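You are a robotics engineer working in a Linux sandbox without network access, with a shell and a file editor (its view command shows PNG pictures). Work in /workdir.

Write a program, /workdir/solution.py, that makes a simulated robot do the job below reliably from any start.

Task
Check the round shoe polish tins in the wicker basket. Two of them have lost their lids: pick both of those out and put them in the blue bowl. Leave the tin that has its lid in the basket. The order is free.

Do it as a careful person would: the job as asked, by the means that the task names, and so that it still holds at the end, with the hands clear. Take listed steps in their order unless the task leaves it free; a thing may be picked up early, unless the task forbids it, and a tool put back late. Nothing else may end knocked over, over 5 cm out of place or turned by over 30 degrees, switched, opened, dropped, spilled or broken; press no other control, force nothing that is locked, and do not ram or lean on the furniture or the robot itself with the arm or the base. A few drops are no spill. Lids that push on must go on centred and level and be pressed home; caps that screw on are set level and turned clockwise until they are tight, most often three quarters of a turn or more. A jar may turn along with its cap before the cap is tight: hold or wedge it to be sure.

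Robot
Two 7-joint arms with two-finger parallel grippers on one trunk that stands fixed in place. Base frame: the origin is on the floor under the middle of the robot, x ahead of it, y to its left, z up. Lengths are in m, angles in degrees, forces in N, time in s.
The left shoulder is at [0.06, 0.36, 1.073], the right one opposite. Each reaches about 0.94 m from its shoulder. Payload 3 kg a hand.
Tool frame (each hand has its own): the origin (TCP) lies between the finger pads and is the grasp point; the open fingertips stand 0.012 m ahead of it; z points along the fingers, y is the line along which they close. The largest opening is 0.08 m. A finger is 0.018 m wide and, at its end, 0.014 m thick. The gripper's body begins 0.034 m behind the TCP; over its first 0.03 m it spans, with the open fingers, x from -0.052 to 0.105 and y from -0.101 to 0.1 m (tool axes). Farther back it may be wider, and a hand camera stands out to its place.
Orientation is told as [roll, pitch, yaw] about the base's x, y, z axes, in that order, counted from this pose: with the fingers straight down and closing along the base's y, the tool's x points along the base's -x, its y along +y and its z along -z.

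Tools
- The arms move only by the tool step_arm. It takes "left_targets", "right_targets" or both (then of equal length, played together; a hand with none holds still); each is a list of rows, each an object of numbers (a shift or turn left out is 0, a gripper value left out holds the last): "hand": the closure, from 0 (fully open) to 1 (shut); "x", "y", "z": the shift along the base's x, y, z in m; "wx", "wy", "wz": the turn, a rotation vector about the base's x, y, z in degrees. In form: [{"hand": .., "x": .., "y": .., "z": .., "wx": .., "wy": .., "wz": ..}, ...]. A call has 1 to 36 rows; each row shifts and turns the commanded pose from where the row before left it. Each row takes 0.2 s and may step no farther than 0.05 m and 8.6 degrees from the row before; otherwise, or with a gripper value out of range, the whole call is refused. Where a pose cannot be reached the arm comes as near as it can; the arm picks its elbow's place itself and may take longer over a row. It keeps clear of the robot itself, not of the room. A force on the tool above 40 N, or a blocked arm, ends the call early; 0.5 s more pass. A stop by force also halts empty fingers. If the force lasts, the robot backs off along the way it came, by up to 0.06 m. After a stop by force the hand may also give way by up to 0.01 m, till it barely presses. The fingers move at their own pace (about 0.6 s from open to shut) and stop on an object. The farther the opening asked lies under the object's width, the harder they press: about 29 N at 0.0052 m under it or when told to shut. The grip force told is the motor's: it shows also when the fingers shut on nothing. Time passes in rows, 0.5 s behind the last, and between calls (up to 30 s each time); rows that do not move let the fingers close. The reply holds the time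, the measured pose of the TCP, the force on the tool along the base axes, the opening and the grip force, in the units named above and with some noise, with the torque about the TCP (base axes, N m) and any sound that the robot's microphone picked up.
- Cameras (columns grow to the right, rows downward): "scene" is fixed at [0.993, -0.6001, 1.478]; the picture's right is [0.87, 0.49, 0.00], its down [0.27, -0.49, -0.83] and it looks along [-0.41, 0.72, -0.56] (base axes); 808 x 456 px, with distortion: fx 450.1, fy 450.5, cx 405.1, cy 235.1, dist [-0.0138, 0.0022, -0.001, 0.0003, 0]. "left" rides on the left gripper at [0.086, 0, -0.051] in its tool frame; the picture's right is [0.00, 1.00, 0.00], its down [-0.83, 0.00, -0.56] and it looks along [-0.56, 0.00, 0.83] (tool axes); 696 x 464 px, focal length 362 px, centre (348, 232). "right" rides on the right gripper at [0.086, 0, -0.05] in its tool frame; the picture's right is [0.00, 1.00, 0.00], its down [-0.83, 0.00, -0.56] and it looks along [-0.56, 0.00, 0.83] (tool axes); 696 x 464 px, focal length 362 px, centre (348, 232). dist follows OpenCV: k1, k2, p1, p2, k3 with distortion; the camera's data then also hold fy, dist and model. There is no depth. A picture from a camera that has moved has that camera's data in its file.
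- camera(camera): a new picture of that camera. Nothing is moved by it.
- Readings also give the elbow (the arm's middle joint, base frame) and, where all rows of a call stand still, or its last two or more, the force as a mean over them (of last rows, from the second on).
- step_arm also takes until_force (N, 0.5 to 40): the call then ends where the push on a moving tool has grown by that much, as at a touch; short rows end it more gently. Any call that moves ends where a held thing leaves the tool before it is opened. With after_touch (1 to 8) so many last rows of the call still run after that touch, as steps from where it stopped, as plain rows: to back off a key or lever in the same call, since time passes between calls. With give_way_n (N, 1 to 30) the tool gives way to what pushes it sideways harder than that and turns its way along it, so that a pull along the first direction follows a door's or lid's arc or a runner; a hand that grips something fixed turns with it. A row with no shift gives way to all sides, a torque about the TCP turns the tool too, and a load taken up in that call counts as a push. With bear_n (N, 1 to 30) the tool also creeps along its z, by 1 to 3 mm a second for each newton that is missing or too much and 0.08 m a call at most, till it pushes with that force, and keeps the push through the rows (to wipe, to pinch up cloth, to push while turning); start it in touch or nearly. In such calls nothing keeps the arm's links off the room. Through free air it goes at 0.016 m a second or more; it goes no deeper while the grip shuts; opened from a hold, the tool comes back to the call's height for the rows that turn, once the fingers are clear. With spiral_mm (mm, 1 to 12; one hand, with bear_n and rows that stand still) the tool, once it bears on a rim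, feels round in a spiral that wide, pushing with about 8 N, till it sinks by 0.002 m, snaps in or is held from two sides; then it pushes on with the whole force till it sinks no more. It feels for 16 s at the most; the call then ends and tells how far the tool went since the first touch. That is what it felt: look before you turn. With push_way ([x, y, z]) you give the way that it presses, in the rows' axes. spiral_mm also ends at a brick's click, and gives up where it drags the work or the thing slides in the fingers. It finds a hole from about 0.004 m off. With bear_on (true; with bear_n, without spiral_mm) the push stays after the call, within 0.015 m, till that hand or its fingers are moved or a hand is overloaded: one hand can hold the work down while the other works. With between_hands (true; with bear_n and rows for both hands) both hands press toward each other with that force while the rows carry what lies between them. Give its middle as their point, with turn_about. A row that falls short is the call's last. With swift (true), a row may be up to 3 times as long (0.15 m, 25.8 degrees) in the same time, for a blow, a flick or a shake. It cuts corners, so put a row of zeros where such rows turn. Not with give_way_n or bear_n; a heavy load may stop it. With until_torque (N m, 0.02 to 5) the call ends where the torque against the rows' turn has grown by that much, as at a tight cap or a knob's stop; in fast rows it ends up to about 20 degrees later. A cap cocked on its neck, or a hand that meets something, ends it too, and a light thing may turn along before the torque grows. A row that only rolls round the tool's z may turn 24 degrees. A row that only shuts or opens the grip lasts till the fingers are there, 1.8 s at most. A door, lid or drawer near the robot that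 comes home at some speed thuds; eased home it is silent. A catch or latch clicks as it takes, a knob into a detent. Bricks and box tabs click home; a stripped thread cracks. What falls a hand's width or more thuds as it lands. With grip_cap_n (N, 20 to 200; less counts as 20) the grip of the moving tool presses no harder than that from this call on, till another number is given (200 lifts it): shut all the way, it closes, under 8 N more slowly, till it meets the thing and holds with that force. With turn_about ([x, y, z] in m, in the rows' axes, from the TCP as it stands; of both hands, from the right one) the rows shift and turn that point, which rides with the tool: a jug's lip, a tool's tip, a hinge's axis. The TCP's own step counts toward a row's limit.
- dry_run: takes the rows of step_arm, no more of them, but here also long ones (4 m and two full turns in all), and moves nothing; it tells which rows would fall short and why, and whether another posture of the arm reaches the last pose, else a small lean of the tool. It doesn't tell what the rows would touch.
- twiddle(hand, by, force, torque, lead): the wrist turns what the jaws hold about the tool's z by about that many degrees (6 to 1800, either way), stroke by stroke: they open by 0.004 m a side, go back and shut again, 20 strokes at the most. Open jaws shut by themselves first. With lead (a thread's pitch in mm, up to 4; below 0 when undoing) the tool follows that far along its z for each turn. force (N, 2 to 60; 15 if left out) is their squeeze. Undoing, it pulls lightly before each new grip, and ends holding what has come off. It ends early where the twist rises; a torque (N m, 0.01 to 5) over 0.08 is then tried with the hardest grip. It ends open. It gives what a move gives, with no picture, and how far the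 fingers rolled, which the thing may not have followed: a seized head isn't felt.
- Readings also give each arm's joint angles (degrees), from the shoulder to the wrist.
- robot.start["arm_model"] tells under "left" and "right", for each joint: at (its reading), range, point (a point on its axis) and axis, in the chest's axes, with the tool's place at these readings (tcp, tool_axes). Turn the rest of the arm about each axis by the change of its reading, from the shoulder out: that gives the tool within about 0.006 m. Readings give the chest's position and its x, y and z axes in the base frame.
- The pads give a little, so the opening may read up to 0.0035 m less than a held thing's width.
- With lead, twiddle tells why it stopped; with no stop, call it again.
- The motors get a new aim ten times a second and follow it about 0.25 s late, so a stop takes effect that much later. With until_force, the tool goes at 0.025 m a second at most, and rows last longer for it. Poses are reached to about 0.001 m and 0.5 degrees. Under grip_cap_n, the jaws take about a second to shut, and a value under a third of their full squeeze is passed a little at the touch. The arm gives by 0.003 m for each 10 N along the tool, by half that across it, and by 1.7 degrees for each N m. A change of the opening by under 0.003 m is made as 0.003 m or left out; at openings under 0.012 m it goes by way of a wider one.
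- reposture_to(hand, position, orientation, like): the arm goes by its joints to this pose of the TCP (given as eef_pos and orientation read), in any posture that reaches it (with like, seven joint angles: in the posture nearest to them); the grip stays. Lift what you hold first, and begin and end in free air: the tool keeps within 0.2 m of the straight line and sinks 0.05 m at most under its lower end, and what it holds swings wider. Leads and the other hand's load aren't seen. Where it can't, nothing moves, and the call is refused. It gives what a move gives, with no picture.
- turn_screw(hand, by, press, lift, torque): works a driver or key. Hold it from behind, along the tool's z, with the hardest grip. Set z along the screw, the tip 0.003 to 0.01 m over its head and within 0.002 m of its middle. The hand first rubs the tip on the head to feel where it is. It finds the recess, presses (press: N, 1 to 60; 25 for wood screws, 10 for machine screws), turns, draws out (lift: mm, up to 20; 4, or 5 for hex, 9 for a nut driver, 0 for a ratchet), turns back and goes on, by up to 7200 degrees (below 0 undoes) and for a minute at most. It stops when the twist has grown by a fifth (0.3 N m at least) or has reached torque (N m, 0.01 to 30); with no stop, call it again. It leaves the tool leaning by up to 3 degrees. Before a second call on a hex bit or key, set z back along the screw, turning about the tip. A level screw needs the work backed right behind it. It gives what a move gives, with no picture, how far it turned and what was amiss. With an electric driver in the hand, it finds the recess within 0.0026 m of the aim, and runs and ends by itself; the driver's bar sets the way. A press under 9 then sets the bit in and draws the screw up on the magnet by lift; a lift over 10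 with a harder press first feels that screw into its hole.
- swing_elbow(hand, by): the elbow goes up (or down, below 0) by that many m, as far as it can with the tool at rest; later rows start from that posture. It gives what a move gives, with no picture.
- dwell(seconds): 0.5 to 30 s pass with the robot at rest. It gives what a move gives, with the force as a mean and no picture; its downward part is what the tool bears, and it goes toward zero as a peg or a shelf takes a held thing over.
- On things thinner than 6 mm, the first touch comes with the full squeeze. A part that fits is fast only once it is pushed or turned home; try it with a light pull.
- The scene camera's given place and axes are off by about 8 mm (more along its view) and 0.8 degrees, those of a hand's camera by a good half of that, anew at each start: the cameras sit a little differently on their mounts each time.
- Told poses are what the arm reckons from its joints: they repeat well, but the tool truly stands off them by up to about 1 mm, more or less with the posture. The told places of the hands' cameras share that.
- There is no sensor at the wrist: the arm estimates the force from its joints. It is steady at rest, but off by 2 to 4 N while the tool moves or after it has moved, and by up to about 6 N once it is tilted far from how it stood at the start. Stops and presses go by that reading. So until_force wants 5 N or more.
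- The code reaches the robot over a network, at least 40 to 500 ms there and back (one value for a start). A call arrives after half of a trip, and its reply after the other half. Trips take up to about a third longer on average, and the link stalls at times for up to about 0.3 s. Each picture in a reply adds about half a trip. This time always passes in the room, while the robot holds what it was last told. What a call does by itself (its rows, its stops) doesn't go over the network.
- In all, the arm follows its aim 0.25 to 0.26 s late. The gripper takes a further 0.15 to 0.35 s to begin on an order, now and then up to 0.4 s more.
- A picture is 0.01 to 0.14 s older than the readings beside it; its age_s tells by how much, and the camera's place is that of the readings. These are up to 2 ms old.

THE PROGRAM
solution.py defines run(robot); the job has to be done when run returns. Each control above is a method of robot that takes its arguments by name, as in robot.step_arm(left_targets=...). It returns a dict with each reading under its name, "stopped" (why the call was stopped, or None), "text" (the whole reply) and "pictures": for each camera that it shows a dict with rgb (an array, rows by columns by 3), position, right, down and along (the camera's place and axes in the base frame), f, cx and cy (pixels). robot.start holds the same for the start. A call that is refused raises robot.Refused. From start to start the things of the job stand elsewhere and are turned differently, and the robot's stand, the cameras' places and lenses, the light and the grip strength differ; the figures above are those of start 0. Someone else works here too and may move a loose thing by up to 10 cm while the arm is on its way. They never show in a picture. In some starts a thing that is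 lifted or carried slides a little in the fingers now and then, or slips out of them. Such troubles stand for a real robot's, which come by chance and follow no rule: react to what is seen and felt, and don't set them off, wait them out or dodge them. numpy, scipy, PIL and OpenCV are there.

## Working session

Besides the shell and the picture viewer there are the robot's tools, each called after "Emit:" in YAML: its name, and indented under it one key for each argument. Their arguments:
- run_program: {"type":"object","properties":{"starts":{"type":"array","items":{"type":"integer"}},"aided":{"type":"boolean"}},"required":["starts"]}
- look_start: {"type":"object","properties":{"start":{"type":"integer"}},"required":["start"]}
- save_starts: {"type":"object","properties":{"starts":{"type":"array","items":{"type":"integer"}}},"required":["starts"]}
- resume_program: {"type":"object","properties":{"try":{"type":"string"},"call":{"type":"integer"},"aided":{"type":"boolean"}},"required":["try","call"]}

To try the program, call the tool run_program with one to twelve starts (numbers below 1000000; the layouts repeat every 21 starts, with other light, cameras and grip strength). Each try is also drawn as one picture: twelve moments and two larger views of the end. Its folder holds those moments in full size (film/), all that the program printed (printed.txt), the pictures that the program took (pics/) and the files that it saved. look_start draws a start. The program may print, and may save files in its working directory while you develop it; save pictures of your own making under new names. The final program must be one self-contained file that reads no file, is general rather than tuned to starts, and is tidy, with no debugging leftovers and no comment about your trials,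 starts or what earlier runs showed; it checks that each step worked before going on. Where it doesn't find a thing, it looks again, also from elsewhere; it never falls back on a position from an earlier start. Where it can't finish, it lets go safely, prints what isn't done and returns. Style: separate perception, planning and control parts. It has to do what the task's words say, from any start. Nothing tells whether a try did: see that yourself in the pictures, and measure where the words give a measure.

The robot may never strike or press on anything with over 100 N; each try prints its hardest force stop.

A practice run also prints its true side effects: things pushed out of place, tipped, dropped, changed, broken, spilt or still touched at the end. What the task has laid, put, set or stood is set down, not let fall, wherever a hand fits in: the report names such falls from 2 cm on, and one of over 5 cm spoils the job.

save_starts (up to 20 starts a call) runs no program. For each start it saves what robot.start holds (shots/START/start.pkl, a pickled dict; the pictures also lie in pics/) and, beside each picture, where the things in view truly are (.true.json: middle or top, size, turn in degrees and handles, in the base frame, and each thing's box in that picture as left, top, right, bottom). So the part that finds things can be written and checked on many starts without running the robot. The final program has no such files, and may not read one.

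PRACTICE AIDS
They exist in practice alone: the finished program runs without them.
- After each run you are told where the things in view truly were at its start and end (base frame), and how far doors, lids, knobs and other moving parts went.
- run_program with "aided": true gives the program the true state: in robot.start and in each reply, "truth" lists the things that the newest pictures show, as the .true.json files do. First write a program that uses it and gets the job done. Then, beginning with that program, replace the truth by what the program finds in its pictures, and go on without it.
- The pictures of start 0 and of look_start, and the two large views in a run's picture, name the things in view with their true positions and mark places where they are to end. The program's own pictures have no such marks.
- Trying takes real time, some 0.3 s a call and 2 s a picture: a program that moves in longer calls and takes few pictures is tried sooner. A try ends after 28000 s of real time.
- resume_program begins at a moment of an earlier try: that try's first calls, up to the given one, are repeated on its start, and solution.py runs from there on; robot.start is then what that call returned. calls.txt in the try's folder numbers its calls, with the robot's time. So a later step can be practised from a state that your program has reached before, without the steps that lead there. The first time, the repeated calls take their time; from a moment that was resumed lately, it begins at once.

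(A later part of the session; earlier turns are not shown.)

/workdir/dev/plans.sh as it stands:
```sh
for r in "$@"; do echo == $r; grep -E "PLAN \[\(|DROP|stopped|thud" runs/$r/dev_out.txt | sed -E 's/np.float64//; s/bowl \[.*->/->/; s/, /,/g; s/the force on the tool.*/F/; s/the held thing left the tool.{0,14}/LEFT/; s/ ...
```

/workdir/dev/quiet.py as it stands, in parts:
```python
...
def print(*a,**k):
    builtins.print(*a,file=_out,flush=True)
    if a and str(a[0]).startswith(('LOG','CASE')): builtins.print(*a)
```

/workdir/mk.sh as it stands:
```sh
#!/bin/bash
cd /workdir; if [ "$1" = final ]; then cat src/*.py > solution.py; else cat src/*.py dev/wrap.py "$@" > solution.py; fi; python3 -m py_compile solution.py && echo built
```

```bash
cd /workdir && cat src/c_world.py src/d_plan.py
```

```text
class World:
    """What the pictures so far tell about the table, the bowl, the basket and the tins."""

    def __init__(self):
        self.table = self.bowl = self.basket = self.lidded = None
        self.basket_home = None  # where the basket's rim was first seen
        self.loose = []          # lidless tins outside the bowl
        self.in_bowl = []        # tins last seen in the bowl, with centres relative to its rim
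        self.bowl_count = 0      # how many have been laid or seen in it
        self.tumbled = False     # once a tin has fallen, it may lie base up
        self.bare = np.zeros(MAP_CELLS, bool)   # where the table's top has been seen

    def measure_table(self, view):
        """Find the bowl at whatever height it stands; its rim tells the height of the table."""
        bowl = find_bowl(view, np.arange(0.75, view.origin[2] - 0.1, 0.02))
        if bowl:
            self.bowl, self.table = bowl, bowl.rim[2] - BOWL_HEIGHT
        return bowl is not None

    def update_bowl(self, view):
        bowl = find_bowl(view, [self.table + BOWL_HEIGHT])
        if bowl:
            self.bowl = Bowl(at_height(bowl.rim, self.table + BOWL_HEIGHT))
        return bowl is not None

    def update(self, view):
        """Take in a picture. Returns the loose tins that it shows."""
        self.update_bowl(view)
        tins = [tin for tin in find_tins(view, self.table)
                if any(gap(tin.centre, shoulder) < ARM_REACH for shoulder in SHOULDER.values())]
        if gap(view.origin, self.bowl.rim) < BOWL_RADIUS + 0.02:
            self.update_contents([tin for tin in tins if self.bowl.holds(tin)])
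        tins = [self.without_glare(tin) for tin in tins if not self.bowl.holds(tin)]
        self.update_basket(view, tins)
        if self.basket:
            self.update_bare(view)
            self.update_lidded(view, [tin for tin in tins if tin.face == "lid"])
        missing = OPEN_TINS - self.bowl_count - sum(tin.face == "polish" for tin in tins)
        seen = [self.merge(tin) for tin in tins if tin.face == "polish" or missing > 0 and self.is_upturned(tin)]
        self.loose = seen + [old for old in self.loose if all(gap(old.centre, new.centre) > 0.055 for new in seen)]
        return seen

    def update_contents(self, tins):
        """Note the tins seen in the bowl; a level one that lies a layer up hides another."""
        self.in_bowl = [replace(tin, centre=tin.centre - self.bowl.rim) for tin in tins] or self.in_bowl
        stacked = any(tin.centre[2] - tin.half_height > self.table + BOWL_FLOOR + 0.012 for tin in tins)
        self.bowl_count = max(self.bowl_count, len(tins), 2 * stacked)

    def update_basket(self, view, tins):
        """Follow the basket if it is known; otherwise seek it round the tins."""
        if self.basket:
            basket = find_basket(view, self.basket.rim, self.table, self.basket.yaw + np.radians(np.arange(-9, 10, 3)))
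            if basket and (not self.lidded or basket.beyond_wall(self.lidded.centre) < -0.025):
                self.basket = basket
        elif tins:
            middle = np.median([tin.centre for tin in tins], 0)
            self.basket = find_basket(view, middle, self.table, np.radians(np.arange(-90, 90, 3)))
            self.basket_home = self.basket and self.basket.rim

    def update_bare(self, view):
        """Map the places, seen from above, that have the colour of the table's top on either side of the basket."""
        places = at_height(MAP_CORNER, self.table) + MAP_CELL * np.moveaxis(np.indices((*MAP_CELLS, 1))[..., 0], 0, -1)
        pixels = view.project(places)
        seen = view.shows(pixels) & (gap(places, view.origin) < 1.3 * (view.origin[2] - self.table))
        seen &= self.basket.beyond_wall(places) > 0
        seen[seen] = self.in_sight(view, places[seen])
        beside = seen & (np.abs(places[..., 0] - self.basket.rim[0] - 0.04) < 0.05)
        if beside.sum() > 500:
            warm, magenta = sample(view.warm, pixels), sample(view.magenta, pixels)
            self.bare |= seen & (warm > np.percentile(warm[beside], 70) - 0.2) & (magenta < 0)

    def update_lidded(self, view, lids):
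        """Note the lidded tin, which lies level on the basket's floor."""
        for lid in lids:
            top = lid.centre + TIN_HEIGHT / 2 * UP - view.origin
            height = self.table + BASKET_FLOOR + TIN_HEIGHT + 0.003
            centre = view.origin + top * (height - view.origin[2]) / top[2] - TIN_HEIGHT / 2 * UP
            if np.linalg.norm(centre - lid.centre) < 0.02 and self.basket.beyond_wall(centre) < -0.02:
                self.lidded = replace(lid, centre=centre)
                return

    def update_standing(self, views):
        """Note a tin that stands against the basket's wall and has room to fall away from it."""
        for tin in find_standing_tins(views, self.basket, self.table):
            landing = circle(tin.centre + 0.05 * tin.downhill, UP, 0.025, 12)
            known = [old for old in [self.lidded] + self.loose if old and gap(old.centre, tin.centre) < 0.055]
            if not known and self.is_bare(landing).mean() > 0.6:
                self.loose.append(tin)
                return

    def is_upturned(self, tin):
        """Whether a disc can be the base of a lidless tin that has fallen."""
        is_lidded = self.lidded and np.linalg.norm(tin.centre - self.lidded.centre) < 0.025
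        return tin.face == "base" and self.tumbled and not is_lidded

    def known_as(self, tin):
        """The loose tin that an earlier picture showed at that place, or None."""
        return next((old for old in self.loose if np.linalg.norm(old.centre - tin.centre) < 0.025), None)

    def without_glare(self, tin):
        """Polish that mirrors a lamp looks like metal, so a tin that has shown its polish keeps that face."""
        old = self.known_as(tin)
        if old and old.face == "polish" and tin.face != "polish":
            return replace(old, centre=at_height(tin.centre, old.centre[2]))
        return tin

    def merge(self, tin):
        """Settle which way a leaning tin faces, by comparing with what an earlier picture showed."""
        old = self.known_as(tin)
        if not (old and tin.other_pose):
            return tin
        earlier = [old.normal] + ([old.other_pose[1]] if old.other_pose else [])
        poses = [(tin.centre, tin.normal), tin.other_pose]
        misfits = [min(np.linalg.norm(normal - known) for known in earlier) for _, normal in poses]
        if min(misfits) < 0.2 and max(misfits) > 2 * min(misfits) + 0.1:
            centre, normal = poses[int(np.argmin(misfits))]
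            return replace(tin, centre=centre, normal=normal, other_pose=None)
        return tin

    def floor_at(self, point):
        return self.table + BASKET_FLOOR * bool(self.basket.beyond_wall(point) < 0)

    def in_sight(self, view, points):
        """Which of these points neither the bowl nor the basket's wall hides from the camera."""
        rays = np.linspace(points, view.origin, 70)[1:]
        return ((self.bowl.distance(rays) > 0) & (self.basket.distance(rays) > 0.003)).all(0)

    def is_bare(self, points):
        """Whether these places are known to be the basket's floor or bare wood."""
        cells = np.clip(np.round((points[:, :2] - MAP_CORNER) / MAP_CELL), 0, np.array(MAP_CELLS) - 1).astype(int)
        return self.bare[tuple(cells.T)] | (self.basket.beyond_wall(points) < 0)

    def clearance(self, points, but=None):
        """Distance of each point from the bowl, the basket's wall and the tins other than that one."""
        things = [self.bowl, self.basket, self.lidded] + self.loose
        return np.min([thing.distance(points) for thing in things if thing and thing is not but], 0)


# ------------------------------------------------------------------------------------------------
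# Planning
# ------------------------------------------------------------------------------------------------

def attitude(yaw, pitch=0.0):
    """Tool axes: straight down, turned by yaw, then pitched about the closing line (camera up, if positive)."""
    return turn(yaw * UP) @ STRAIGHT_DOWN @ turn([0, pitch, 0])


def heading(hand, point):
    """Direction of a point from the shoulder of that hand."""
    return np.arctan2(*(point - SHOULDER[hand])[1::-1])


def wrap(angle):
    return (angle + np.pi) % (2 * np.pi) - np.pi


def reach_margin(hand, position, axes):
    """How much farther the arm could stretch at that pose; negative if it is out of reach."""
    x, y, z = (SHOULDER[hand] - position) @ axes + [0, 0, WRIST_BEHIND]
    if abs(wrap(np.arctan2(y, x) + SIDE[hand] * ROLL_MIDDLE)) > ROLL_RANGE:
        return -1.0
    return WRIST_REACH - np.hypot(np.hypot(x, y) - WRIST_ASIDE, z)


def within_reach(hand, position, axes):
    """That pose, drawn toward the shoulder by as little as the arm's reach asks."""
    inward = unit((SHOULDER[hand] - position) * [1, 1, 0])
    places = position + np.arange(0, 0.06, 0.003)[:, None] * inward
    return next((place for place in places if reach_margin(hand, place, axes) > 0.002), position), axes


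def lean_and_yaw(hand, position, axes):
    """An attitude as a lean (rotation vector) and a yaw that stays within the wrist's range when interpolated."""
    pivot = np.cross(-UP, axes[:, 2])
    lean = unit(pivot + 1e-12) * np.arctan2(np.linalg.norm(pivot), -axes[2, 2])
    upright = turn(-lean) @ axes @ STRAIGHT_DOWN
    middle = heading(hand, position) - SIDE[hand] * ROLL_MIDDLE
    return np.append(lean, middle + wrap(np.arctan2(upright[1, 0], upright[0, 0]) - middle))


def path_rows(hand, path, step):
    """Rows for step_arm that lead from the first pose through the others, by at most step in each."""
    rows, last = [], path[0]
    for goal in path[1:]:
        start, end = (np.append(pose[0], lean_and_yaw(hand, *pose)) for pose in (last, goal))
        angle = np.linalg.norm(end[3:6] - start[3:6]) + abs(end[6] - start[6])
        count = int(np.ceil(max(np.linalg.norm(end[:3] - start[:3]) / step, angle / np.radians(8)) - 0.02))
        for values in np.linspace(start, end, count + 1)[1:]:
            pose = values[:3], turn(values[3:6]) @ attitude(values[6])
            change = [*(pose[0] - last[0]), *Rotation.from_matrix(pose[1] @ last[1].T).as_rotvec(degrees=True)]
            rows.append(dict(zip(("x", "y", "z", "wx", "wy", "wz"), map(float, change))))
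            last = pose
    return rows


def park_pose(hand):
    return SHOULDER[hand] + [0.42, 0.04 * SIDE[hand], 0.13], attitude(0.0)


def view_pose(hand, target, height, yaw, ahead=0.4):
    """A pose whose camera stands that high over the target and sees it, or None if it is out of reach."""
    for pitch in np.radians([0, -10, -20]):
        axes = attitude(yaw, pitch)
        camera = target + height * (UP + np.tan(np.arctan(ahead) - pitch) * attitude(yaw)[:, 0])
        position = camera - axes @ CAMERA_PLACE
        if reach_margin(hand, position, axes) > 0.005:
            return position, axes
    return None


def search_places(world, likeliest):
    """Places at which to look for a loose tin, each with a yaw to look from, the likeliest first."""
    basket, bowl = world.basket.rim, at_height(world.bowl.rim, world.basket.rim[2])
    line = unit(bowl - basket)
    places = [basket, (basket + bowl) / 2, bowl - 0.13 * line, bowl + 0.14 * line, basket - 0.2 * line,
              bowl + 0.3 * line]
    for yaw, place in product((0.0, 1.3, -1.2, 2.6), places if likeliest is None else [likeliest] + places):
        yield at_height(place, world.table), yaw if place[1] < 0.05 else -yaw


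@lru_cache
def hand_points(opening=FULL_OPENING):
    """Points on the surface of the hand that may touch something, in the tool frame."""
    profile = ((FINGERTIP, 0.009, 0.014), (0.002, 0.009, 0.014), (-0.007, 0.009, 0.015), (-0.016, 0.011, 0.021),
               (-0.025, 0.011, 0.025), (-PALM, 0.011, 0.027))
    fingers = [(x, side * (opening / 2 + y), z) for z, half_width, thickness in profile
               for x in (-half_width, 0.0, half_width) for y in (0.0, thickness) for side in (-1, 1)]
    body = [(x, y, z) for x in (-0.052, 0.035) for y in np.linspace(-0.1, 0.1, 9) for z in (-PALM, -0.065, -0.1)]
    camera = [(x, y, z) for x, z in ((0.105, -0.038), (0.105, -0.07), (0.085, -0.05)) for y in (-0.035, 0.0, 0.035)]
    return np.array(fingers + body + camera)


def hand_clearance(world, position, axes, way=UP, but=None, opening=FULL_OPENING):
    """Least distance of the hand from anything, as it comes to that pose against the direction way."""
    points = position + hand_points(opening) @ axes.T
    swept = points + np.array([0, 0.012, 0.025, 0.045, 0.08])[:, None, None] * way
    far_side = -0.025 * np.sign(world.basket.beyond_wall(position))   # so that no finger straddles the wall
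    return min(world.clearance(swept, but).min(), world.basket.distance(swept, far_side).min(),
               points[:, 2].min() - world.floor_at(position) + 0.006)


@dataclass(eq=False)
class Grip:
    """Where a hand goes for a tin, and what for.

    It takes the tin by its diameter to "offer" it to the other hand, to "relay" it to a better place or to
    "drag" it into the open; or it rests its fingertips on the tin's rim to "slide" it there; or it comes
    down behind a standing tin to "topple" it.
    """
    hand: str
    tin: Tin
    axes: np.ndarray
    offset: float        # of the fingers from the tin's middle, along the tool's x
    purpose: str
    cost: float = 0.0
    shift: np.ndarray = None   # of the hand in a drag, a slide or a topple

    @property
    def lifts(self):
        return self.purpose in ("offer", "relay")

    @property
    def opening(self):
        return {"slide": SLIDE_OPENING, "topple": 0.0}.get(self.purpose, FULL_OPENING)

    @property
    def position(self):
        if self.purpose == "topple":
            rise = BASKET_HEIGHT + 0.006 + FINGERTIP - self.tin.half_height
            return self.tin.centre + rise * UP - TOPPLE_BEHIND * self.tin.downhill
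        rise = 0.004 + 0.006 * abs(self.axes[2, 0])
        if self.purpose == "slide":
            rise = (TIN_HEIGHT / 2 + np.abs(self.tin.normal @ self.axes) @ [0.008, 0, FINGERTIP]) / self.tin.normal[2]
        rise = max(rise, self.tin.half_height - PALM + 0.002)
        return self.tin.centre + rise * UP + self.offset * self.axes[:, 0] * [1, 1, 0]

    @property
    def way_out(self):
        return -self.axes[:, 2] if self.purpose in ("drag", "slide") else UP

    def pose_at(self, height):
        """The pose at that height on the hand's way in."""
        return self.position + (height - self.position[2]) * self.way_out / self.way_out[2], self.axes

    def clearance(self, world, itself, shift=0.0):
        return hand_clearance(world, self.position + shift, self.axes, self.way_out, itself, self.opening)

    @property
    def hold(self):
        x, _, z = self.tin.normal @ self.axes
        return Hold(self.tin.face, (self.tin.centre - self.position) @ self.axes, np.arctan2(-x, -z))


def room_around(world, tin, centre):
    """Free space round a level tin if it lay there; the hand needs more of it beside the tall bowl."""
    rim = circle(centre, UP, TIN_RADIUS, 24)
    return min(world.clearance(rim, tin).min(), gap(centre, world.bowl.rim) - BOWL_RADIUS - 0.06)


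def spares_basket(world, tin, shift):
    """Whether the basket stays near its place even if a leaning tin, which may be wedged in it, drags it along."""
    astray = gap(world.basket.rim, world.basket_home)
    return tin.is_level or gap(world.basket.rim + shift, world.basket_home) < max(BASKET_PLAY, astray)


def freeing_shifts(world, tin):
    """Shifts that would draw a hemmed-in tin to where two fingers have more room beside it, the best first."""
    centre = at_height(tin.centre, world.floor_at(tin.centre) + TIN_HEIGHT / 2)

    def worth(shift):
        beside = world.clearance(circle(centre + shift, UP, 0.048, 24), tin).reshape(2, -1).min(0).max()
        return min(beside, 0.03) + min(room_around(world, tin, centre + shift), 0.035) - 0.15 * np.linalg.norm(shift)

    def clearance(shift):
        return world.clearance(circle(centre + shift, UP, TIN_RADIUS, 24), tin).min()

    def is_supported(shift):
        rim = circle(centre + shift, UP, 0.04, 16)
        return (world.floor_at(centre + shift) == world.floor_at(centre)
                and np.mean(world.is_bare(rim) | (gap(rim, centre) < 0.042)) > 0.85)

    least_worth, least_clearance = worth(np.zeros(3)) + 0.008, min(clearance(0), 0) - 0.002
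    shifts = np.vstack([circle(np.zeros(3), UP, length, 24) for length in (0.02, 0.035, 0.05, 0.07)])
    return [shift for shift in sorted(shifts, key=worth, reverse=True)
            if worth(shift) > least_worth and min(clearance(shift / 2), clearance(shift)) > least_clearance
            and is_supported(shift) and spares_basket(world, tin, shift)][:12]


def rolling_shifts(world, tin):
    """Shifts along whatever a steep tin leans on that give two fingers room beside it, the best first."""
    if tin.tilt < 0.6:
        return []
    along = unit(np.cross(UP, tin.normal))
    foot = at_height(tin.centre + 0.012 * tin.normal, world.floor_at(tin.centre) + TIN_HEIGHT / 2)
    span = foot + np.outer(np.linspace(-0.056, 0.056, 24), along)

    def room(shift):
        return min(world.clearance(span + shift, tin).min(), 0.015)

    return [shift for shift in sorted(np.outer([0.025, -0.025, 0.035, -0.035], along), key=room, reverse=True)
            if room(shift) > max(room(0), 0) + 0.004 and spares_basket(world, tin, shift)]


def grip_choices(world, tin):
    """Grips on a tin that an arm may reach: from all sides on a level one, across the slope on a leaning one."""
    free_above = gap(tin.centre, world.bowl.rim) > BOWL_RADIUS + TIN_RADIUS + 0.004
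    kinds = list(product((0, -0.006, 0.006), ["relay" if free_above else "drag"]))
    if tin.is_level:
        yaws = np.radians(np.arange(-180, 180, 7.5))
        kinds += [(-0.014, "drag"), (0.014, "drag"), (0, "slide"), (-0.018, "slide"), (0.018, "slide")]
    else:
        yaws = np.arctan2(*tin.normal[1::-1]) + np.array([0, np.pi])
        kinds += [(0, "slide")] * int(tin.tilt < 1.15)
    for hand, yaw, pitch in product(SIDE, yaws, np.radians([0, -5, -12, -20, -30, 10, 20, 30])):
        axes = attitude(yaw, pitch)
        twist = abs(wrap(yaw - heading(hand, tin.centre)))
        for offset, purpose in kinds if reach_margin(hand, tin.centre, axes) > -0.02 else ():
            grip = Grip(hand, tin, axes, offset, purpose)
            if purpose == "relay" and hand == "right" and -0.1 < grip.hold.droop < 0.55:
                grip.purpose = "offer"
            grip.cost = ({"offer": 0, "slide": 5, "relay": 10, "drag": 14}[grip.purpose] + 150 * abs(offset)
                         + 6 * abs(pitch) + 0.3 * twist + 2 * max(twist - 1.6, 0))
            yield grip


def risk_of(world, grip, failures):
    """What a grip costs beyond its own: for little room, for unknown things under it and for being like failed ones."""
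    if reach_margin(grip.hand, grip.position + 0.03 * grip.way_out, grip.axes) < 0.001:
        return np.inf
    clearance = grip.clearance(world, grip.tin)
    if clearance < -0.002:
        return np.inf
    risk = 150 * max(0.014 - clearance, 0) + 2500 * max(0.0045 - clearance, 0)
    risk += 3 * np.sum(~world.is_bare(grip.position + np.outer([-0.65, 0.65], grip.opening * grip.axes[:, 1])))
    for failed in failures:
        if gap(failed.tin.centre, grip.tin.centre) < 0.008:
            same_side, same_line, _ = np.maximum(np.sum(grip.axes * failed.axes, 0), [0, -1, 0]) ** 12
            risk += 3 * (same_side + same_line + (grip.purpose == failed.purpose))
    return risk


def plan_grip(world, failures):
    """The best next grip on any loose tin, or None."""
    shifts = {tin: rolling_shifts(world, tin) + freeing_shifts(world, tin)
              for tin in world.loose if not tin.other_pose}
    best, best_cost = None, np.inf
    for grip in sorted((grip for tin in shifts for grip in grip_choices(world, tin)), key=lambda grip: grip.cost):
        if grip.cost >= best_cost:
            break
        cost = grip.cost + risk_of(world, grip, failures)
        if cost < best_cost and not grip.lifts:
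            grip.shift = next((shift for shift in shifts[grip.tin] if grip.clearance(world, grip.tin, shift) > 0
                               and reach_margin(grip.hand, grip.position + shift, grip.axes) > 0), None)
        if cost < best_cost and (grip.lifts or grip.shift is not None):
            best, best_cost = grip, cost
    return best


def plan_topple(world, failures):
    """The best way to tip a steep tin over with shut fingers that pass just above the basket's wall, or None."""
    if sum(failed.purpose == "topple" for failed in failures) >= MAX_TOPPLES:
        return None
    grips, steep = [], [tin for tin in world.loose if tin.tilt > 0.7 and not tin.other_pose]
    for tin, hand, yaw, pitch in product(steep, SIDE, np.radians(range(-180, 180, 30)), np.radians(range(-30, 31, 15))):
        cost = abs(pitch) + 0.2 * abs(wrap(yaw - heading(hand, tin.centre)))
        grip = Grip(hand, tin, attitude(yaw, pitch), 0.0, "topple", cost, TOPPLE_PUSH * tin.downhill)
        if all(min(reach_margin(hand, grip.position + shift, grip.axes), grip.clearance(world, tin, shift)) > 0.003
               for shift in np.outer([0, 0.5, 1], grip.shift)):
            grips.append(grip)
    return min(grips, key=lambda grip: grip.cost, default=None)


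def resting_places(world, near):
    """Free places for a level tin that the right hand reaches from above, the best first."""
    places = []
    for x, y in product(np.arange(-0.15, 0.16, 0.0125), np.arange(-0.45, 0.3, 0.0125)):
        centre = at_height(near + [x, y, 0], world.floor_at(near + [x, y, 0]) + TIN_HEIGHT / 2)
        if reach_margin("right", centre, attitude(heading("right", centre), -0.2)) > 0.01:
            room = room_around(world, None, centre)
            if room > 0.008:
                places.append((np.hypot(x, y) - 8 * min(room, 0.035), centre))
    for _, centre in sorted(places, key=lambda place: place[0]):
        if world.is_bare(np.vstack([circle(centre, UP, radius, 12) for radius in (0.02, 0.04, 0.065)])).sum() >= 35:
            yield centre


def plan_rest(world, hand, hold, near):
    """The pose at which a hand sets its tin down, as level as it can, or None."""
    level = -np.clip(hold.droop, -0.5, 0.35)
    for centre, pitch in product(resting_places(world, near), (level, level / 2, 0.0, -0.17, -0.35)):
        tilt = abs(hold.droop + pitch)
        lift = TIN_RADIUS * np.sin(tilt) + TIN_HEIGHT / 2 * (abs(np.cos(tilt)) - 1)
        for twist in sorted(np.radians(np.arange(-105, 106, 15)), key=abs):
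            axes = attitude(heading(hand, centre) + twist, pitch)
            position = centre + lift * UP - axes @ hold.centre
            if reach_margin(hand, position, axes) > 0 and hand_clearance(world, position, axes) > 0.004:
                return position, axes
    return None


def taking_path(giver, giver_axes, hold, distances):
    """The left hand's poses at these distances from its grip on a tin's faces, opposite the right hand's camera."""
    edge = giver_axes @ [-np.cos(hold.droop), 0, np.sin(hold.droop)]
    normal = giver_axes @ [-np.sin(hold.droop), 0, -np.cos(hold.droop)]
    position = giver + giver_axes @ hold.centre + max(FACE_GRIP, hold.centre[0] + HANDS_APART) * edge
    axes = np.column_stack([np.cross(normal, edge), -normal, -edge])
    return [(position + distance * edge, axes) for distance in distances]


def lowest_free_height(world, place, points):
    """How low these points may be held over that place, with some allowance for a bowl that has been moved."""
    for height in world.basket.rim[2] + 0.015 - points[:, 2].min() + np.arange(0, 0.075, 0.005):
        held = at_height(place, height) + points
        near_bowl = gap(held, world.bowl.rim) < BOWL_RADIUS + 0.05
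        if world.clearance(held).min() > 0.012 and np.all(held[near_bowl, 2] > world.bowl.rim[2] + 0.012):
            break
    return height


def plan_offer(world, hold):
    """The right hand's pose for the handover: low over the basket, which catches a tin that slips."""
    best, best_cost = None, np.inf
    toward = unit(at_height([0.6, 0.1], 0) - world.basket.rim * [1, 1, 0])
    for yaw, lean in product(np.radians(np.arange(70, 121, 10)), np.radians([45, 55])):
        axes = attitude(yaw, -lean)
        giver = -axes @ hold.centre
        takers = taking_path(giver, axes, hold, (0, FACE_WAIT, FACE_APPROACH))
        points = np.vstack([place + hand_points() @ own.T for place, own in [(giver, axes)] + takers] + [-0.04 * UP])
        for distance in np.arange(0.01, 0.3, 0.01):
            place = world.basket.rim + distance * toward
            centre = at_height(place, lowest_free_height(world, place, points))
            if (reach_margin("right", centre + giver, axes) > 0.012
                    and all(reach_margin("left", centre + place, own) > 0.015 for place, own in takers[:2])):
                cost = distance + 0.03 * abs(yaw - np.pi / 2) + 0.15 * abs(lean - np.pi / 4 - hold.droop)
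                if cost < best_cost:
                    best, best_cost = (centre + giver, axes), cost
                break
    return best


def plan_carry(start, offer, hold):
    """The right hand's poses up to the offer; it holds the tin level as far as it reaches that way."""
    level = attitude(lean_and_yaw("right", *offer)[3], -np.clip(hold.droop, 0, 0.5))
    stages = [(point, level) for point in np.linspace(offer[0], start, 20)
              if reach_margin("right", point, level) > 0.008]
    return stages[:1] + [offer]


def height_of_contents(world):
    """How high the things in the bowl reach; a tin that was not seen there may stand on its edge."""
    tops = [world.bowl.rim[2] + tin.centre[2] + tin.half_height for tin in world.in_bowl]
    return max(tops, default=world.table + BOWL_FLOOR + 2 * TIN_RADIUS * bool(world.bowl_count))


def plan_stand(world, face, attempt):
    """Where the left hand stands its tin on edge in the bowl, and the push that tips it over onto its base.

    On a tin that lies there, it stands well within that one's edge and leans the way it is to fall.
    """
    rim = world.bowl.rim
    for pitch in np.radians([0, 5, 10, 15, 20]):
        axes = attitude(0.0, -pitch)
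        if reach_margin("left", rim, axes) > 0.004:
            break
    tip = axes[:, 1] * (1 if face == "polish" else -1)
    across = np.cross(UP, tip)
    along, aside, height = -STAND_RANGE, 0.0, 0.002 - PALM + 0.05 * np.sin(pitch)
    if world.bowl_count:
        lying = world.in_bowl[0].centre if world.in_bowl else np.zeros(3)
        along, aside, height = lying @ tip - 0.02, np.clip(lying @ across, -0.015, 0.015), height + 0.012
        axes = turn(STAND_LEAN * across) @ axes
    along = np.clip(along + (0, 0.025, -0.02)[attempt % 3], -STAND_RANGE, 0.015)
    return rim + along * tip + aside * across + height * UP, axes, min(TIP_PUSH, STAND_RANGE - along) * tip
```

```bash
cd /workdir && cut -c1-200 runs/038_start252/dev_out.txt | sed -n '70,200p' | grep -v "look_at>travel" | tail -60
```

```text
54 find_next_grip>look_at LOOK left #20 [0.791, 0.231, 0.874]/0 [0.776, 0.232, 0.915]/0 [0.765, -0.095, 0.896]/129
   PLAN [] bowl [0.7788 0.2398 0.9706] [([0.016, -0.001, -0.098], 0)] -> None
   PLAN [] bowl [0.7788 0.2398 0.9706] [([0.016, -0.001, -0.098], 0)] -> None
   PLAN [] bowl [0.7788 0.2398 0.9706] [([0.016, -0.001, -0.098], 0)] -> None
   PLAN [] bowl [0.7788 0.2398 0.9706] [([0.016, -0.001, -0.098], 0)] -> None
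56 find_next_grip>look_at LOOK left #21 [0.791, 0.231, 0.874]/0 [0.776, 0.232, 0.915]/0 [0.765, -0.095, 0.896]/129
   PLAN [] bowl [0.7772 0.2341 0.9706] [([0.016, -0.001, -0.098], 0)] -> None
   PLAN [] bowl [0.7772 0.2341 0.9706] [([0.016, -0.001, -0.098], 0)] -> None
58 find_next_grip>look_at LOOK left #22 [0.791, 0.231, 0.874]/0 [0.776, 0.232, 0.915]/0 [0.765, -0.095, 0.896]/129
   PLAN [] bowl [0.7772 0.2341 0.9706] [([0.016, -0.001, -0.098], 0)] -> None
61 find_next_grip>look_at LOOK right #23 [0.791, 0.231, 0.874]/0 [0.776, 0.232, 0.915]/0 [0.765, -0.095, 0.896]/129
63 find_next_grip>look_at LOOK right #24 [0.791, 0.231, 0.874]/0 [0.776, 0.232, 0.915]/0 [0.765, -0.095, 0.896]/129
66 find_next_grip>look_at LOOK left #25 [0.791, 0.231, 0.874]/0 [0.776, 0.232, 0.915]/0 [0.765, -0.095, 0.896]/129
67 t292 come_above>travel>park L 14 [0.4791, 0.4001, 1.2048] [0, 0, 0] w 0.0799 F [1, -1, 0] 
68 t296 come_above>travel R 11 [0.7075, -0.0962, 1.0068] [0, 0, 30] w 0.0799 F [-2, 2, 0] 
69 come_above>confirm LOOK right #26 [0.791, 0.231, 0.874]/0 [0.776, 0.232, 0.915]/0 [0.765, -0.095, 0.896]/129
70 t299 topple R 1 [0.7069, -0.0964, 1.0053] [0, 0, 30] w 0.0 F [-1, 1, 0] 
71 t303 topple R 16 [0.7066, -0.0942, 0.927] [0, 0, 30] w 0.0 F [0, 1, 2] 
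72 t308 topple R 20 [0.7866, -0.0939, 0.9268] [0, 0, 30] w 0.0 F [0, 1, 0] 
73 t310 topple R 3 [0.7874, -0.0941, 1.006] [0, 0, 30] w 0.0 F [0, 0, 1] 
74 t311 topple R 1 [0.7872, -0.094, 1.0062] [0, 0, 30] w 0.0799 F [0, 0, 1] 
76 find_next_grip>look_at LOOK right #27 [0.791, 0.231, 0.874]/0 [0.776, 0.232, 0.915]/0 [0.801, -0.087, 0.875]/180
   PLAN [('base', [0.802, -0.087, 0.876], 0, False)] bowl [0.7772 0.2341 0.9706] [([0.016, -0.001, -0.098], 0)] -> ('right', 'slide', 53, 0, 0, np.float64(5.2), array([ 1.37487113e-02, -3.21865335e-02
77 t316 come_above>travel R 7 [0.7938, -0.0898, 1.0042] [0, 0, 52] w 0.0799 F [0, 1, -1] 
78 come_above>confirm LOOK right #28 [0.791, 0.231, 0.874]/0 [0.776, 0.232, 0.915]/0 [0.801, -0.087, 0.875]/180
79 t318 slide R 1 [0.7937, -0.09, 1.0052] [0, 0, 52] w 0.05 F [-1, 1, -1] 
80 t324 slide R 24 [0.8005, -0.0857, 0.8972] [0, 0, 52] w 0.05 F [-2, 1, 1] stopped in row 24 (right hand): the force on the tool changed by as mu
81 t327 slide R 9 [0.8136, -0.1159, 0.8972] [0, 0, 52] w 0.05 F [-1, 5, 10] 
82 t328 slide R 2 [0.8143, -0.1177, 0.9423] [0, 0, 52] w 0.05 F [-2, 1, 0] 
83 t329 slide R 1 [0.8143, -0.1179, 0.9423] [0, 0, 52] w 0.0799 F [-2, 1, 0] 
85 find_next_grip>look_at LOOK right #29 [0.791, 0.231, 0.874]/0 [0.776, 0.232, 0.915]/0 [0.813, -0.116, 0.875]/180
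   PLAN [('base', [0.814, -0.115, 0.877], 0, False)] bowl [0.7772 0.2341 0.9706] [([0.016, -0.001, -0.098], 0)] -> ('right', 'offer', 15, 0, 0, np.float64(0.0), None)
86 t334 come_above>travel R 2 [0.8055, -0.118, 1.0059] [0, 0, 15] w 0.0799 F [-2, 1, 0] 
87 come_above>confirm LOOK right #30 [0.791, 0.231, 0.874]/0 [0.776, 0.232, 0.915]/0 [0.813, -0.116, 0.875]/180
88 t340 take R 10 [0.815, -0.114, 0.9095] [0, 0, 15] w 0.0799 F [1, 2, 2] 
89 take>confirm LOOK right #31 [0.791, 0.231, 0.874]/0 [0.776, 0.232, 0.915]/0 [0.813, -0.116, 0.875]/180
90 t343 take R 8 [0.8146, -0.1161, 0.8791] [0, 0, 15] w 0.0799 F [0, 1, 1] 
91 t345 take R 1 [0.8148, -0.1161, 0.8796] [0, 0, 15] w 0.0706 F [0, 1, 1] 
92 t350 offer R 20 [0.7954, -0.123, 0.9671] [0, -45, 99] w 0.0706 F [2, 0, -1] 
93 t352 hand_over L 1 [0.4782, 0.4009, 1.205] [0, 0, 0] w 0.0374 F [1, 0, -1] 
94 t356 hand_over>come_for_tin L 16 [0.7871, -0.0758, 1.009] [-45, 0, 9] w 0.0374 F [0, 2, 0] 
95 hand_over LOOK right #32 [0.791, 0.231, 0.874]/0 [0.776, 0.232, 0.915]/0 [0.795, -0.121, 0.962]/136
96 t358 hand_over>come_for_tin L 8 [0.7914, -0.1021, 0.9819] [-45, 0, 10] w 0.0374 F [-1, 2, 0] 
97 t360 hand_over L 1 [0.7915, -0.1021, 0.9817] [-45, 0, 10] w 0.0198 F [1, 3, -1] 
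98 t361 hand_over>release R 1 [0.796, -0.1236, 0.9666] [0, -45, 100] w 0.0799 F [0, 0, -2] 
99 t363 hand_over R 2 [0.8056, -0.1791, 1.0236] [0, -45, 100] w 0.0799 F [-1, 0, -2] 
100 t367 lay_in_bowl>hover_over_bowl L 19 [0.7925, 0.254, 1.0548] [8, 0, 0] w 0.0194 F [1, -1, -1] 
100 t367 lay_in_bowl>hover_over_bowl R 19 [0.4799, -0.3991, 1.2017] [0, 0, 0] w 0.0799 F [0, 1, 0] 
101 lay_in_bowl>hover_over_bowl LOOK left #33 [0.791, 0.231, 0.874]/0 [0.776, 0.232, 0.915]/0 [0.793, 0.258, 1.027]/83
102 t370 lay_in_bowl L 5 [0.7926, 0.2504, 0.97] [8, 0, 0] w 0.0194 F [2, 0, 1] 
103 t371 lay_in_bowl L 4 [0.7936, 0.2504, 0.9506] [8, 0, 0] w 0.0194 F [0, -2, -1] 
104 t374 lay_in_bowl L 6 [0.7928, 0.2065, 0.9533] [8, 0, 0] w 0.0306 F [3, -1, -1] 
105 t375 lay_in_bowl L 2 [0.7934, 0.2067, 1.0051] [8, 0, 0] w 0.0306 F [2, -1, 0] 
106 t376 lay_in_bowl L 1 [0.7933, 0.2067, 1.0056] [8, 0, 0] w 0.0796 F [1, -1, 0] 
108 lay_in_bowl>inspect_bowl>look_at LOOK left #34 [0.791, 0.231, 0.874]/0 [0.776, 0.232, 0.915]/0 [0.792, 0.241, 0.894]/0
111 find_next_grip>look_at LOOK right #35 [0.791, 0.231, 0.874]/0 [0.776, 0.232, 0.915]/0 [0.792, 0.241, 0.894]/0
   PLAN [] bowl [0.7794 0.2313 0.9706] [([0.017, 0.009, -0.078], 0)] -> None
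113 find_next_grip>look_at LOOK right #36 [0.791, 0.231, 0.874]/0 [0.776, 0.232, 0.915]/0 [0.792, 0.241, 0.894]/0
   PLAN [] bowl [0.7794 0.2313 0.9706] [([0.017, 0.009, -0.078], 0)] -> None
114 t393 finish>park R 13 [0.482, -0.4008, 1.2021] [0, 0, 0] w 0.0799 F [0, -1, 0] 
```

Emit:
resume_program:
  try: "036_start270"
  call: 90
  aided: true

```text
start 270: the program ran to its end; ended at 379 s after 107 calls; force stops 0; side effects: none; picture: runs/039_start270/film.png
truly, at the start (base frame, m): brown shoe polish tin middle [0.815, -0.173, 0.875], turned -90.0 degrees; drip bowl middle [0.799, 0.132, 0.915], turned -51.0 degrees; brown shoe polish tin middle [0.848, -0.248, 0.875], turned -90.0 degrees; black shoe polish tin lid middle [0.792, -0.306, 0.883], turned -90.0 degrees; black shoe polish tin middle [0.792, -0.306, 0.875], turned -90.0 degrees; welcome basket middle [0.83, -0.228, 0.882], turned -90.0 degrees
truly, at the end (base frame, m): brown shoe polish tin middle [0.812, 0.131, 0.874], turned 10.0 degrees; drip bowl middle [0.799, 0.132, 0.915], turned -51.0 degrees; brown shoe polish tin middle [0.809, 0.133, 0.894], turned 78.0 degrees
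truly, parts that move: battery tester spring contact slides from 0 (shut) to 2 (open) mm: -0 at the start, -0 to -0 on the way, -0 at the end; UV steriliser start button slides from 0 (shut) to 2 (open) mm: -0 at the start, -0 to -0 on the way, -0 at the end; battery charger switch turns from -7 (shut) to 7 (open) degrees: -7 at the start, -7 to -7 on the way, -7 at the end; ultrasonic cleaner start button slides from 0 (shut) to 2 (open) mm: -0 at the start, -0 to -0 on the way, -0 at the end; ultrasonic cleaner timer turns from 0 (shut) to 120 (open) degrees: 0 at the start, 0 to 0 on the way, 0 at the end; battery tester test button slides from 0 (shut) to 2 (open) mm: -0 at the start, -0 to -0 on the way, -0 at the end
Done: both lidless tins are in the bowl.
```

Emit:
resume_program:
  try: "029_start22"
  call: 68
  aided: true

```text
start 22: the program ran to its end; ended at 509 s after 173 calls; force stops 0; side effects: none; picture: runs/040_start22/film.png
truly, at the start (base frame, m): brown shoe polish tin middle [0.732, -0.145, 0.875], turned -90.0 degrees; drip bowl middle [0.71, 0.133, 0.915], turned 79.0 degrees; brown shoe polish tin middle [0.765, -0.22, 0.875], turned -90.0 degrees; black shoe polish tin lid middle [0.709, -0.278, 0.883], turned -90.0 degrees
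truly, at the end (base frame, m): brown shoe polish tin middle [0.688, 0.138, 0.894], turned 83.0 degrees; drip bowl middle [0.709, 0.135, 0.915], turned 79.0 degrees; brown shoe polish tin middle [0.696, 0.147, 0.874], turned 31.0 degrees; black shoe polish tin lid middle [0.709, -0.278, 0.883], turned -90.0 degrees; black shoe polish tin middle [0.709, -0.278, 0.875], turned -90.0 degrees
truly, parts that move: battery charger switch turns from -7 (shut) to 7 (open) degrees: -7 at the start, -7 to -7 on the way, -7 at the end; UV steriliser start button slides from 0 (shut) to 2 (open) mm: -0 at the start, -0 to -0 on the way, -0 at the end
Trying again: the fingertips did not land on the tin.
Trying again: the fingertips did not land on the tin.
Trying again: the fingertips did not land on the tin.
Trying again: the tin slipped out of the right hand.
Trying again: the hand did not get near the tin.
Trying again: the tin is not where it was.
Done: both lidless tins are in the bowl.
```

```bash
cd /workdir && bash dev/plans.sh 039_start270 040_start22; grep -c topple runs/039_start270/dev_out.txt runs/040_start22/dev_out.txt
```

```text
== 039_start270
   PLAN [('polish',[0.794,-0.178,0.874],0,False)] -> ('right','offer',-22,0,-0.006,(1.1),None)
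86 t360 lay_in_bowl L 4 [0.8104,0.1114,0.9636] [-8,0,0] w 0.0131 F [0,0,0] stopped in row 4 (left hand): F
== 040_start22
   PLAN [('base',[0.728,-0.063,0.898],25,True)] -> None
   PLAN [('base',[0.73,-0.065,0.901],63,False)] -> ('right','slide',85,0,0,(5.3),([1.30375091e-02,3.24811231e-02]))
   PLAN [('base',[0.728,-0.062,0.898],25,True)] -> None
   PLAN [('base',[0.73,-0.065,0.902],63,False)] -> ('left','slide',-95,-5,0,(5.9),([1.30375091e-02,3.24811231e-02]))
   PLAN [('base',[0.727,-0.063,0.898],24,True)] -> None
   PLAN [('base',[0.73,-0.065,0.901],64,False)] -> ('right','slide',86,0,0,(5.3),([1.30375091e-02,3.24811231e-02]))
   PLAN [('base',[0.728,-0.062,0.898],24,True)] -> None
   PLAN [('base',[0.73,-0.065,0.901],64,False)] -> ('right','relay',85,-12,-0.006,(12.5),None)
110 t394 set_down R 7 [0.7659,-0.0201,1.0063] [0,-11,86] w 0.0207 F [0,0,1] stopped in row 5 (right hand): LEFT
   PLAN [('polish',[0.739,0.02,0.87],0,False)] -> ('right','offer',98,0,0.006,(1.3),None)
117 t410 take R 11 [0.7404,0.0133,0.9247] [0,0,98] w 0.0801 F [0,-2,4] stopped in row 11 (right hand): F
   PLAN [('polish',[0.739,0.02,0.87],0,False)] -> ('right','offer',112,0,0.006,(1.3),None)
   PLAN [('polish',[0.739,0.02,0.87],0,False)] -> ('right','slide',67,-5,0.018,(8.4),([ 4.00000000e-02,-3.00000001e-02]))
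127 t436 slide R 25 [0.7338,0.0039,0.8928] [0,-5,67] w 0.0501 F [0,-1,2] stopped in row 25 (right hand): F
   PLAN [('polish',[0.779,-0.01,0.872],0,False)] -> ('right','offer',75,0,0.006,(1.2),None)
runs/039_start270/dev_out.txt:5
runs/040_start22/dev_out.txt:0
```

```bash
cd /workdir && ./mk.sh final && cp solution.py dev/final_v8.py && wc -l solution.py && awk 'length>120' solution.py | wc -l && (python3 -m pyflakes solution.py 2>/dev/null || echo "no pyflakes") && grep -nE "open\(|pickle|truth|print\(|start [0-9]|trial|debug" solution.py; python3 - <<'E'
import ast,re
src=open('/workdir/solution.py').read()
t=ast.parse(src)
names=set()
for n in ast.walk(t):
    if isinstance(n,(ast.FunctionDef,ast.ClassDef)): names.add(n.name)
for n in t.body:
    if isinstance(n,ast.Assign):
        for x in ast.walk(n.targets[0]):
            if isinstance(x,ast.Name): names.add(x.id)
print([n for n in names if len(re.findall(r'\b'+n+r'\b',src))<2])
E
grep -n -B3 -A1 "^# ------" solution.py | head -60; python3 -c "print([s%21 for s in (20,41,402,404,406,408,410,412,414,416)])"
```

```text
built
1478 solution.py
0
no pyflakes
1048:    def is_open(self, hand):
1054:        if self.seats[hand][1] < 0.75 and self.is_open(hand):
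1092:        if opening < FULL_OPENING or not self.is_open(hand):
1440:            print("The bowl and the basket with the tins were not both found.")
1453:                print(f"Trying again: {setback}.")
1466:            print(f"Not done: {missing} lidless tin(s) not known to be in the bowl.")
1468:            print("Not confirmed: both lidless tins were let go in the bowl, but no picture shows them there.")
1470:            print("Done: both lidless tins are in the bowl.")
['run']
160-    droop: float         # angle by which its edge opposite the camera hangs away from the palm
161-
162-
163:# ------------------------------------------------------------------------------------------------
164-# Perception
165:# ------------------------------------------------------------------------------------------------
166-
--
644-        return np.min([thing.distance(points) for thing in things if thing and thing is not but], 0)
645-
646-
647:# ------------------------------------------------------------------------------------------------
648-# Planning
649:# ------------------------------------------------------------------------------------------------
650-
--
1021-    return rim + along * tip + aside * across + height * UP, axes, min(TIP_PUSH, STAND_RANGE - along) * tip
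1022-
1023-
1024:# ------------------------------------------------------------------------------------------------
1025-# Control
1026:# ------------------------------------------------------------------------------------------------
1027-
[20, 20, 3, 5, 7, 9, 11, 13, 15, 17]
```

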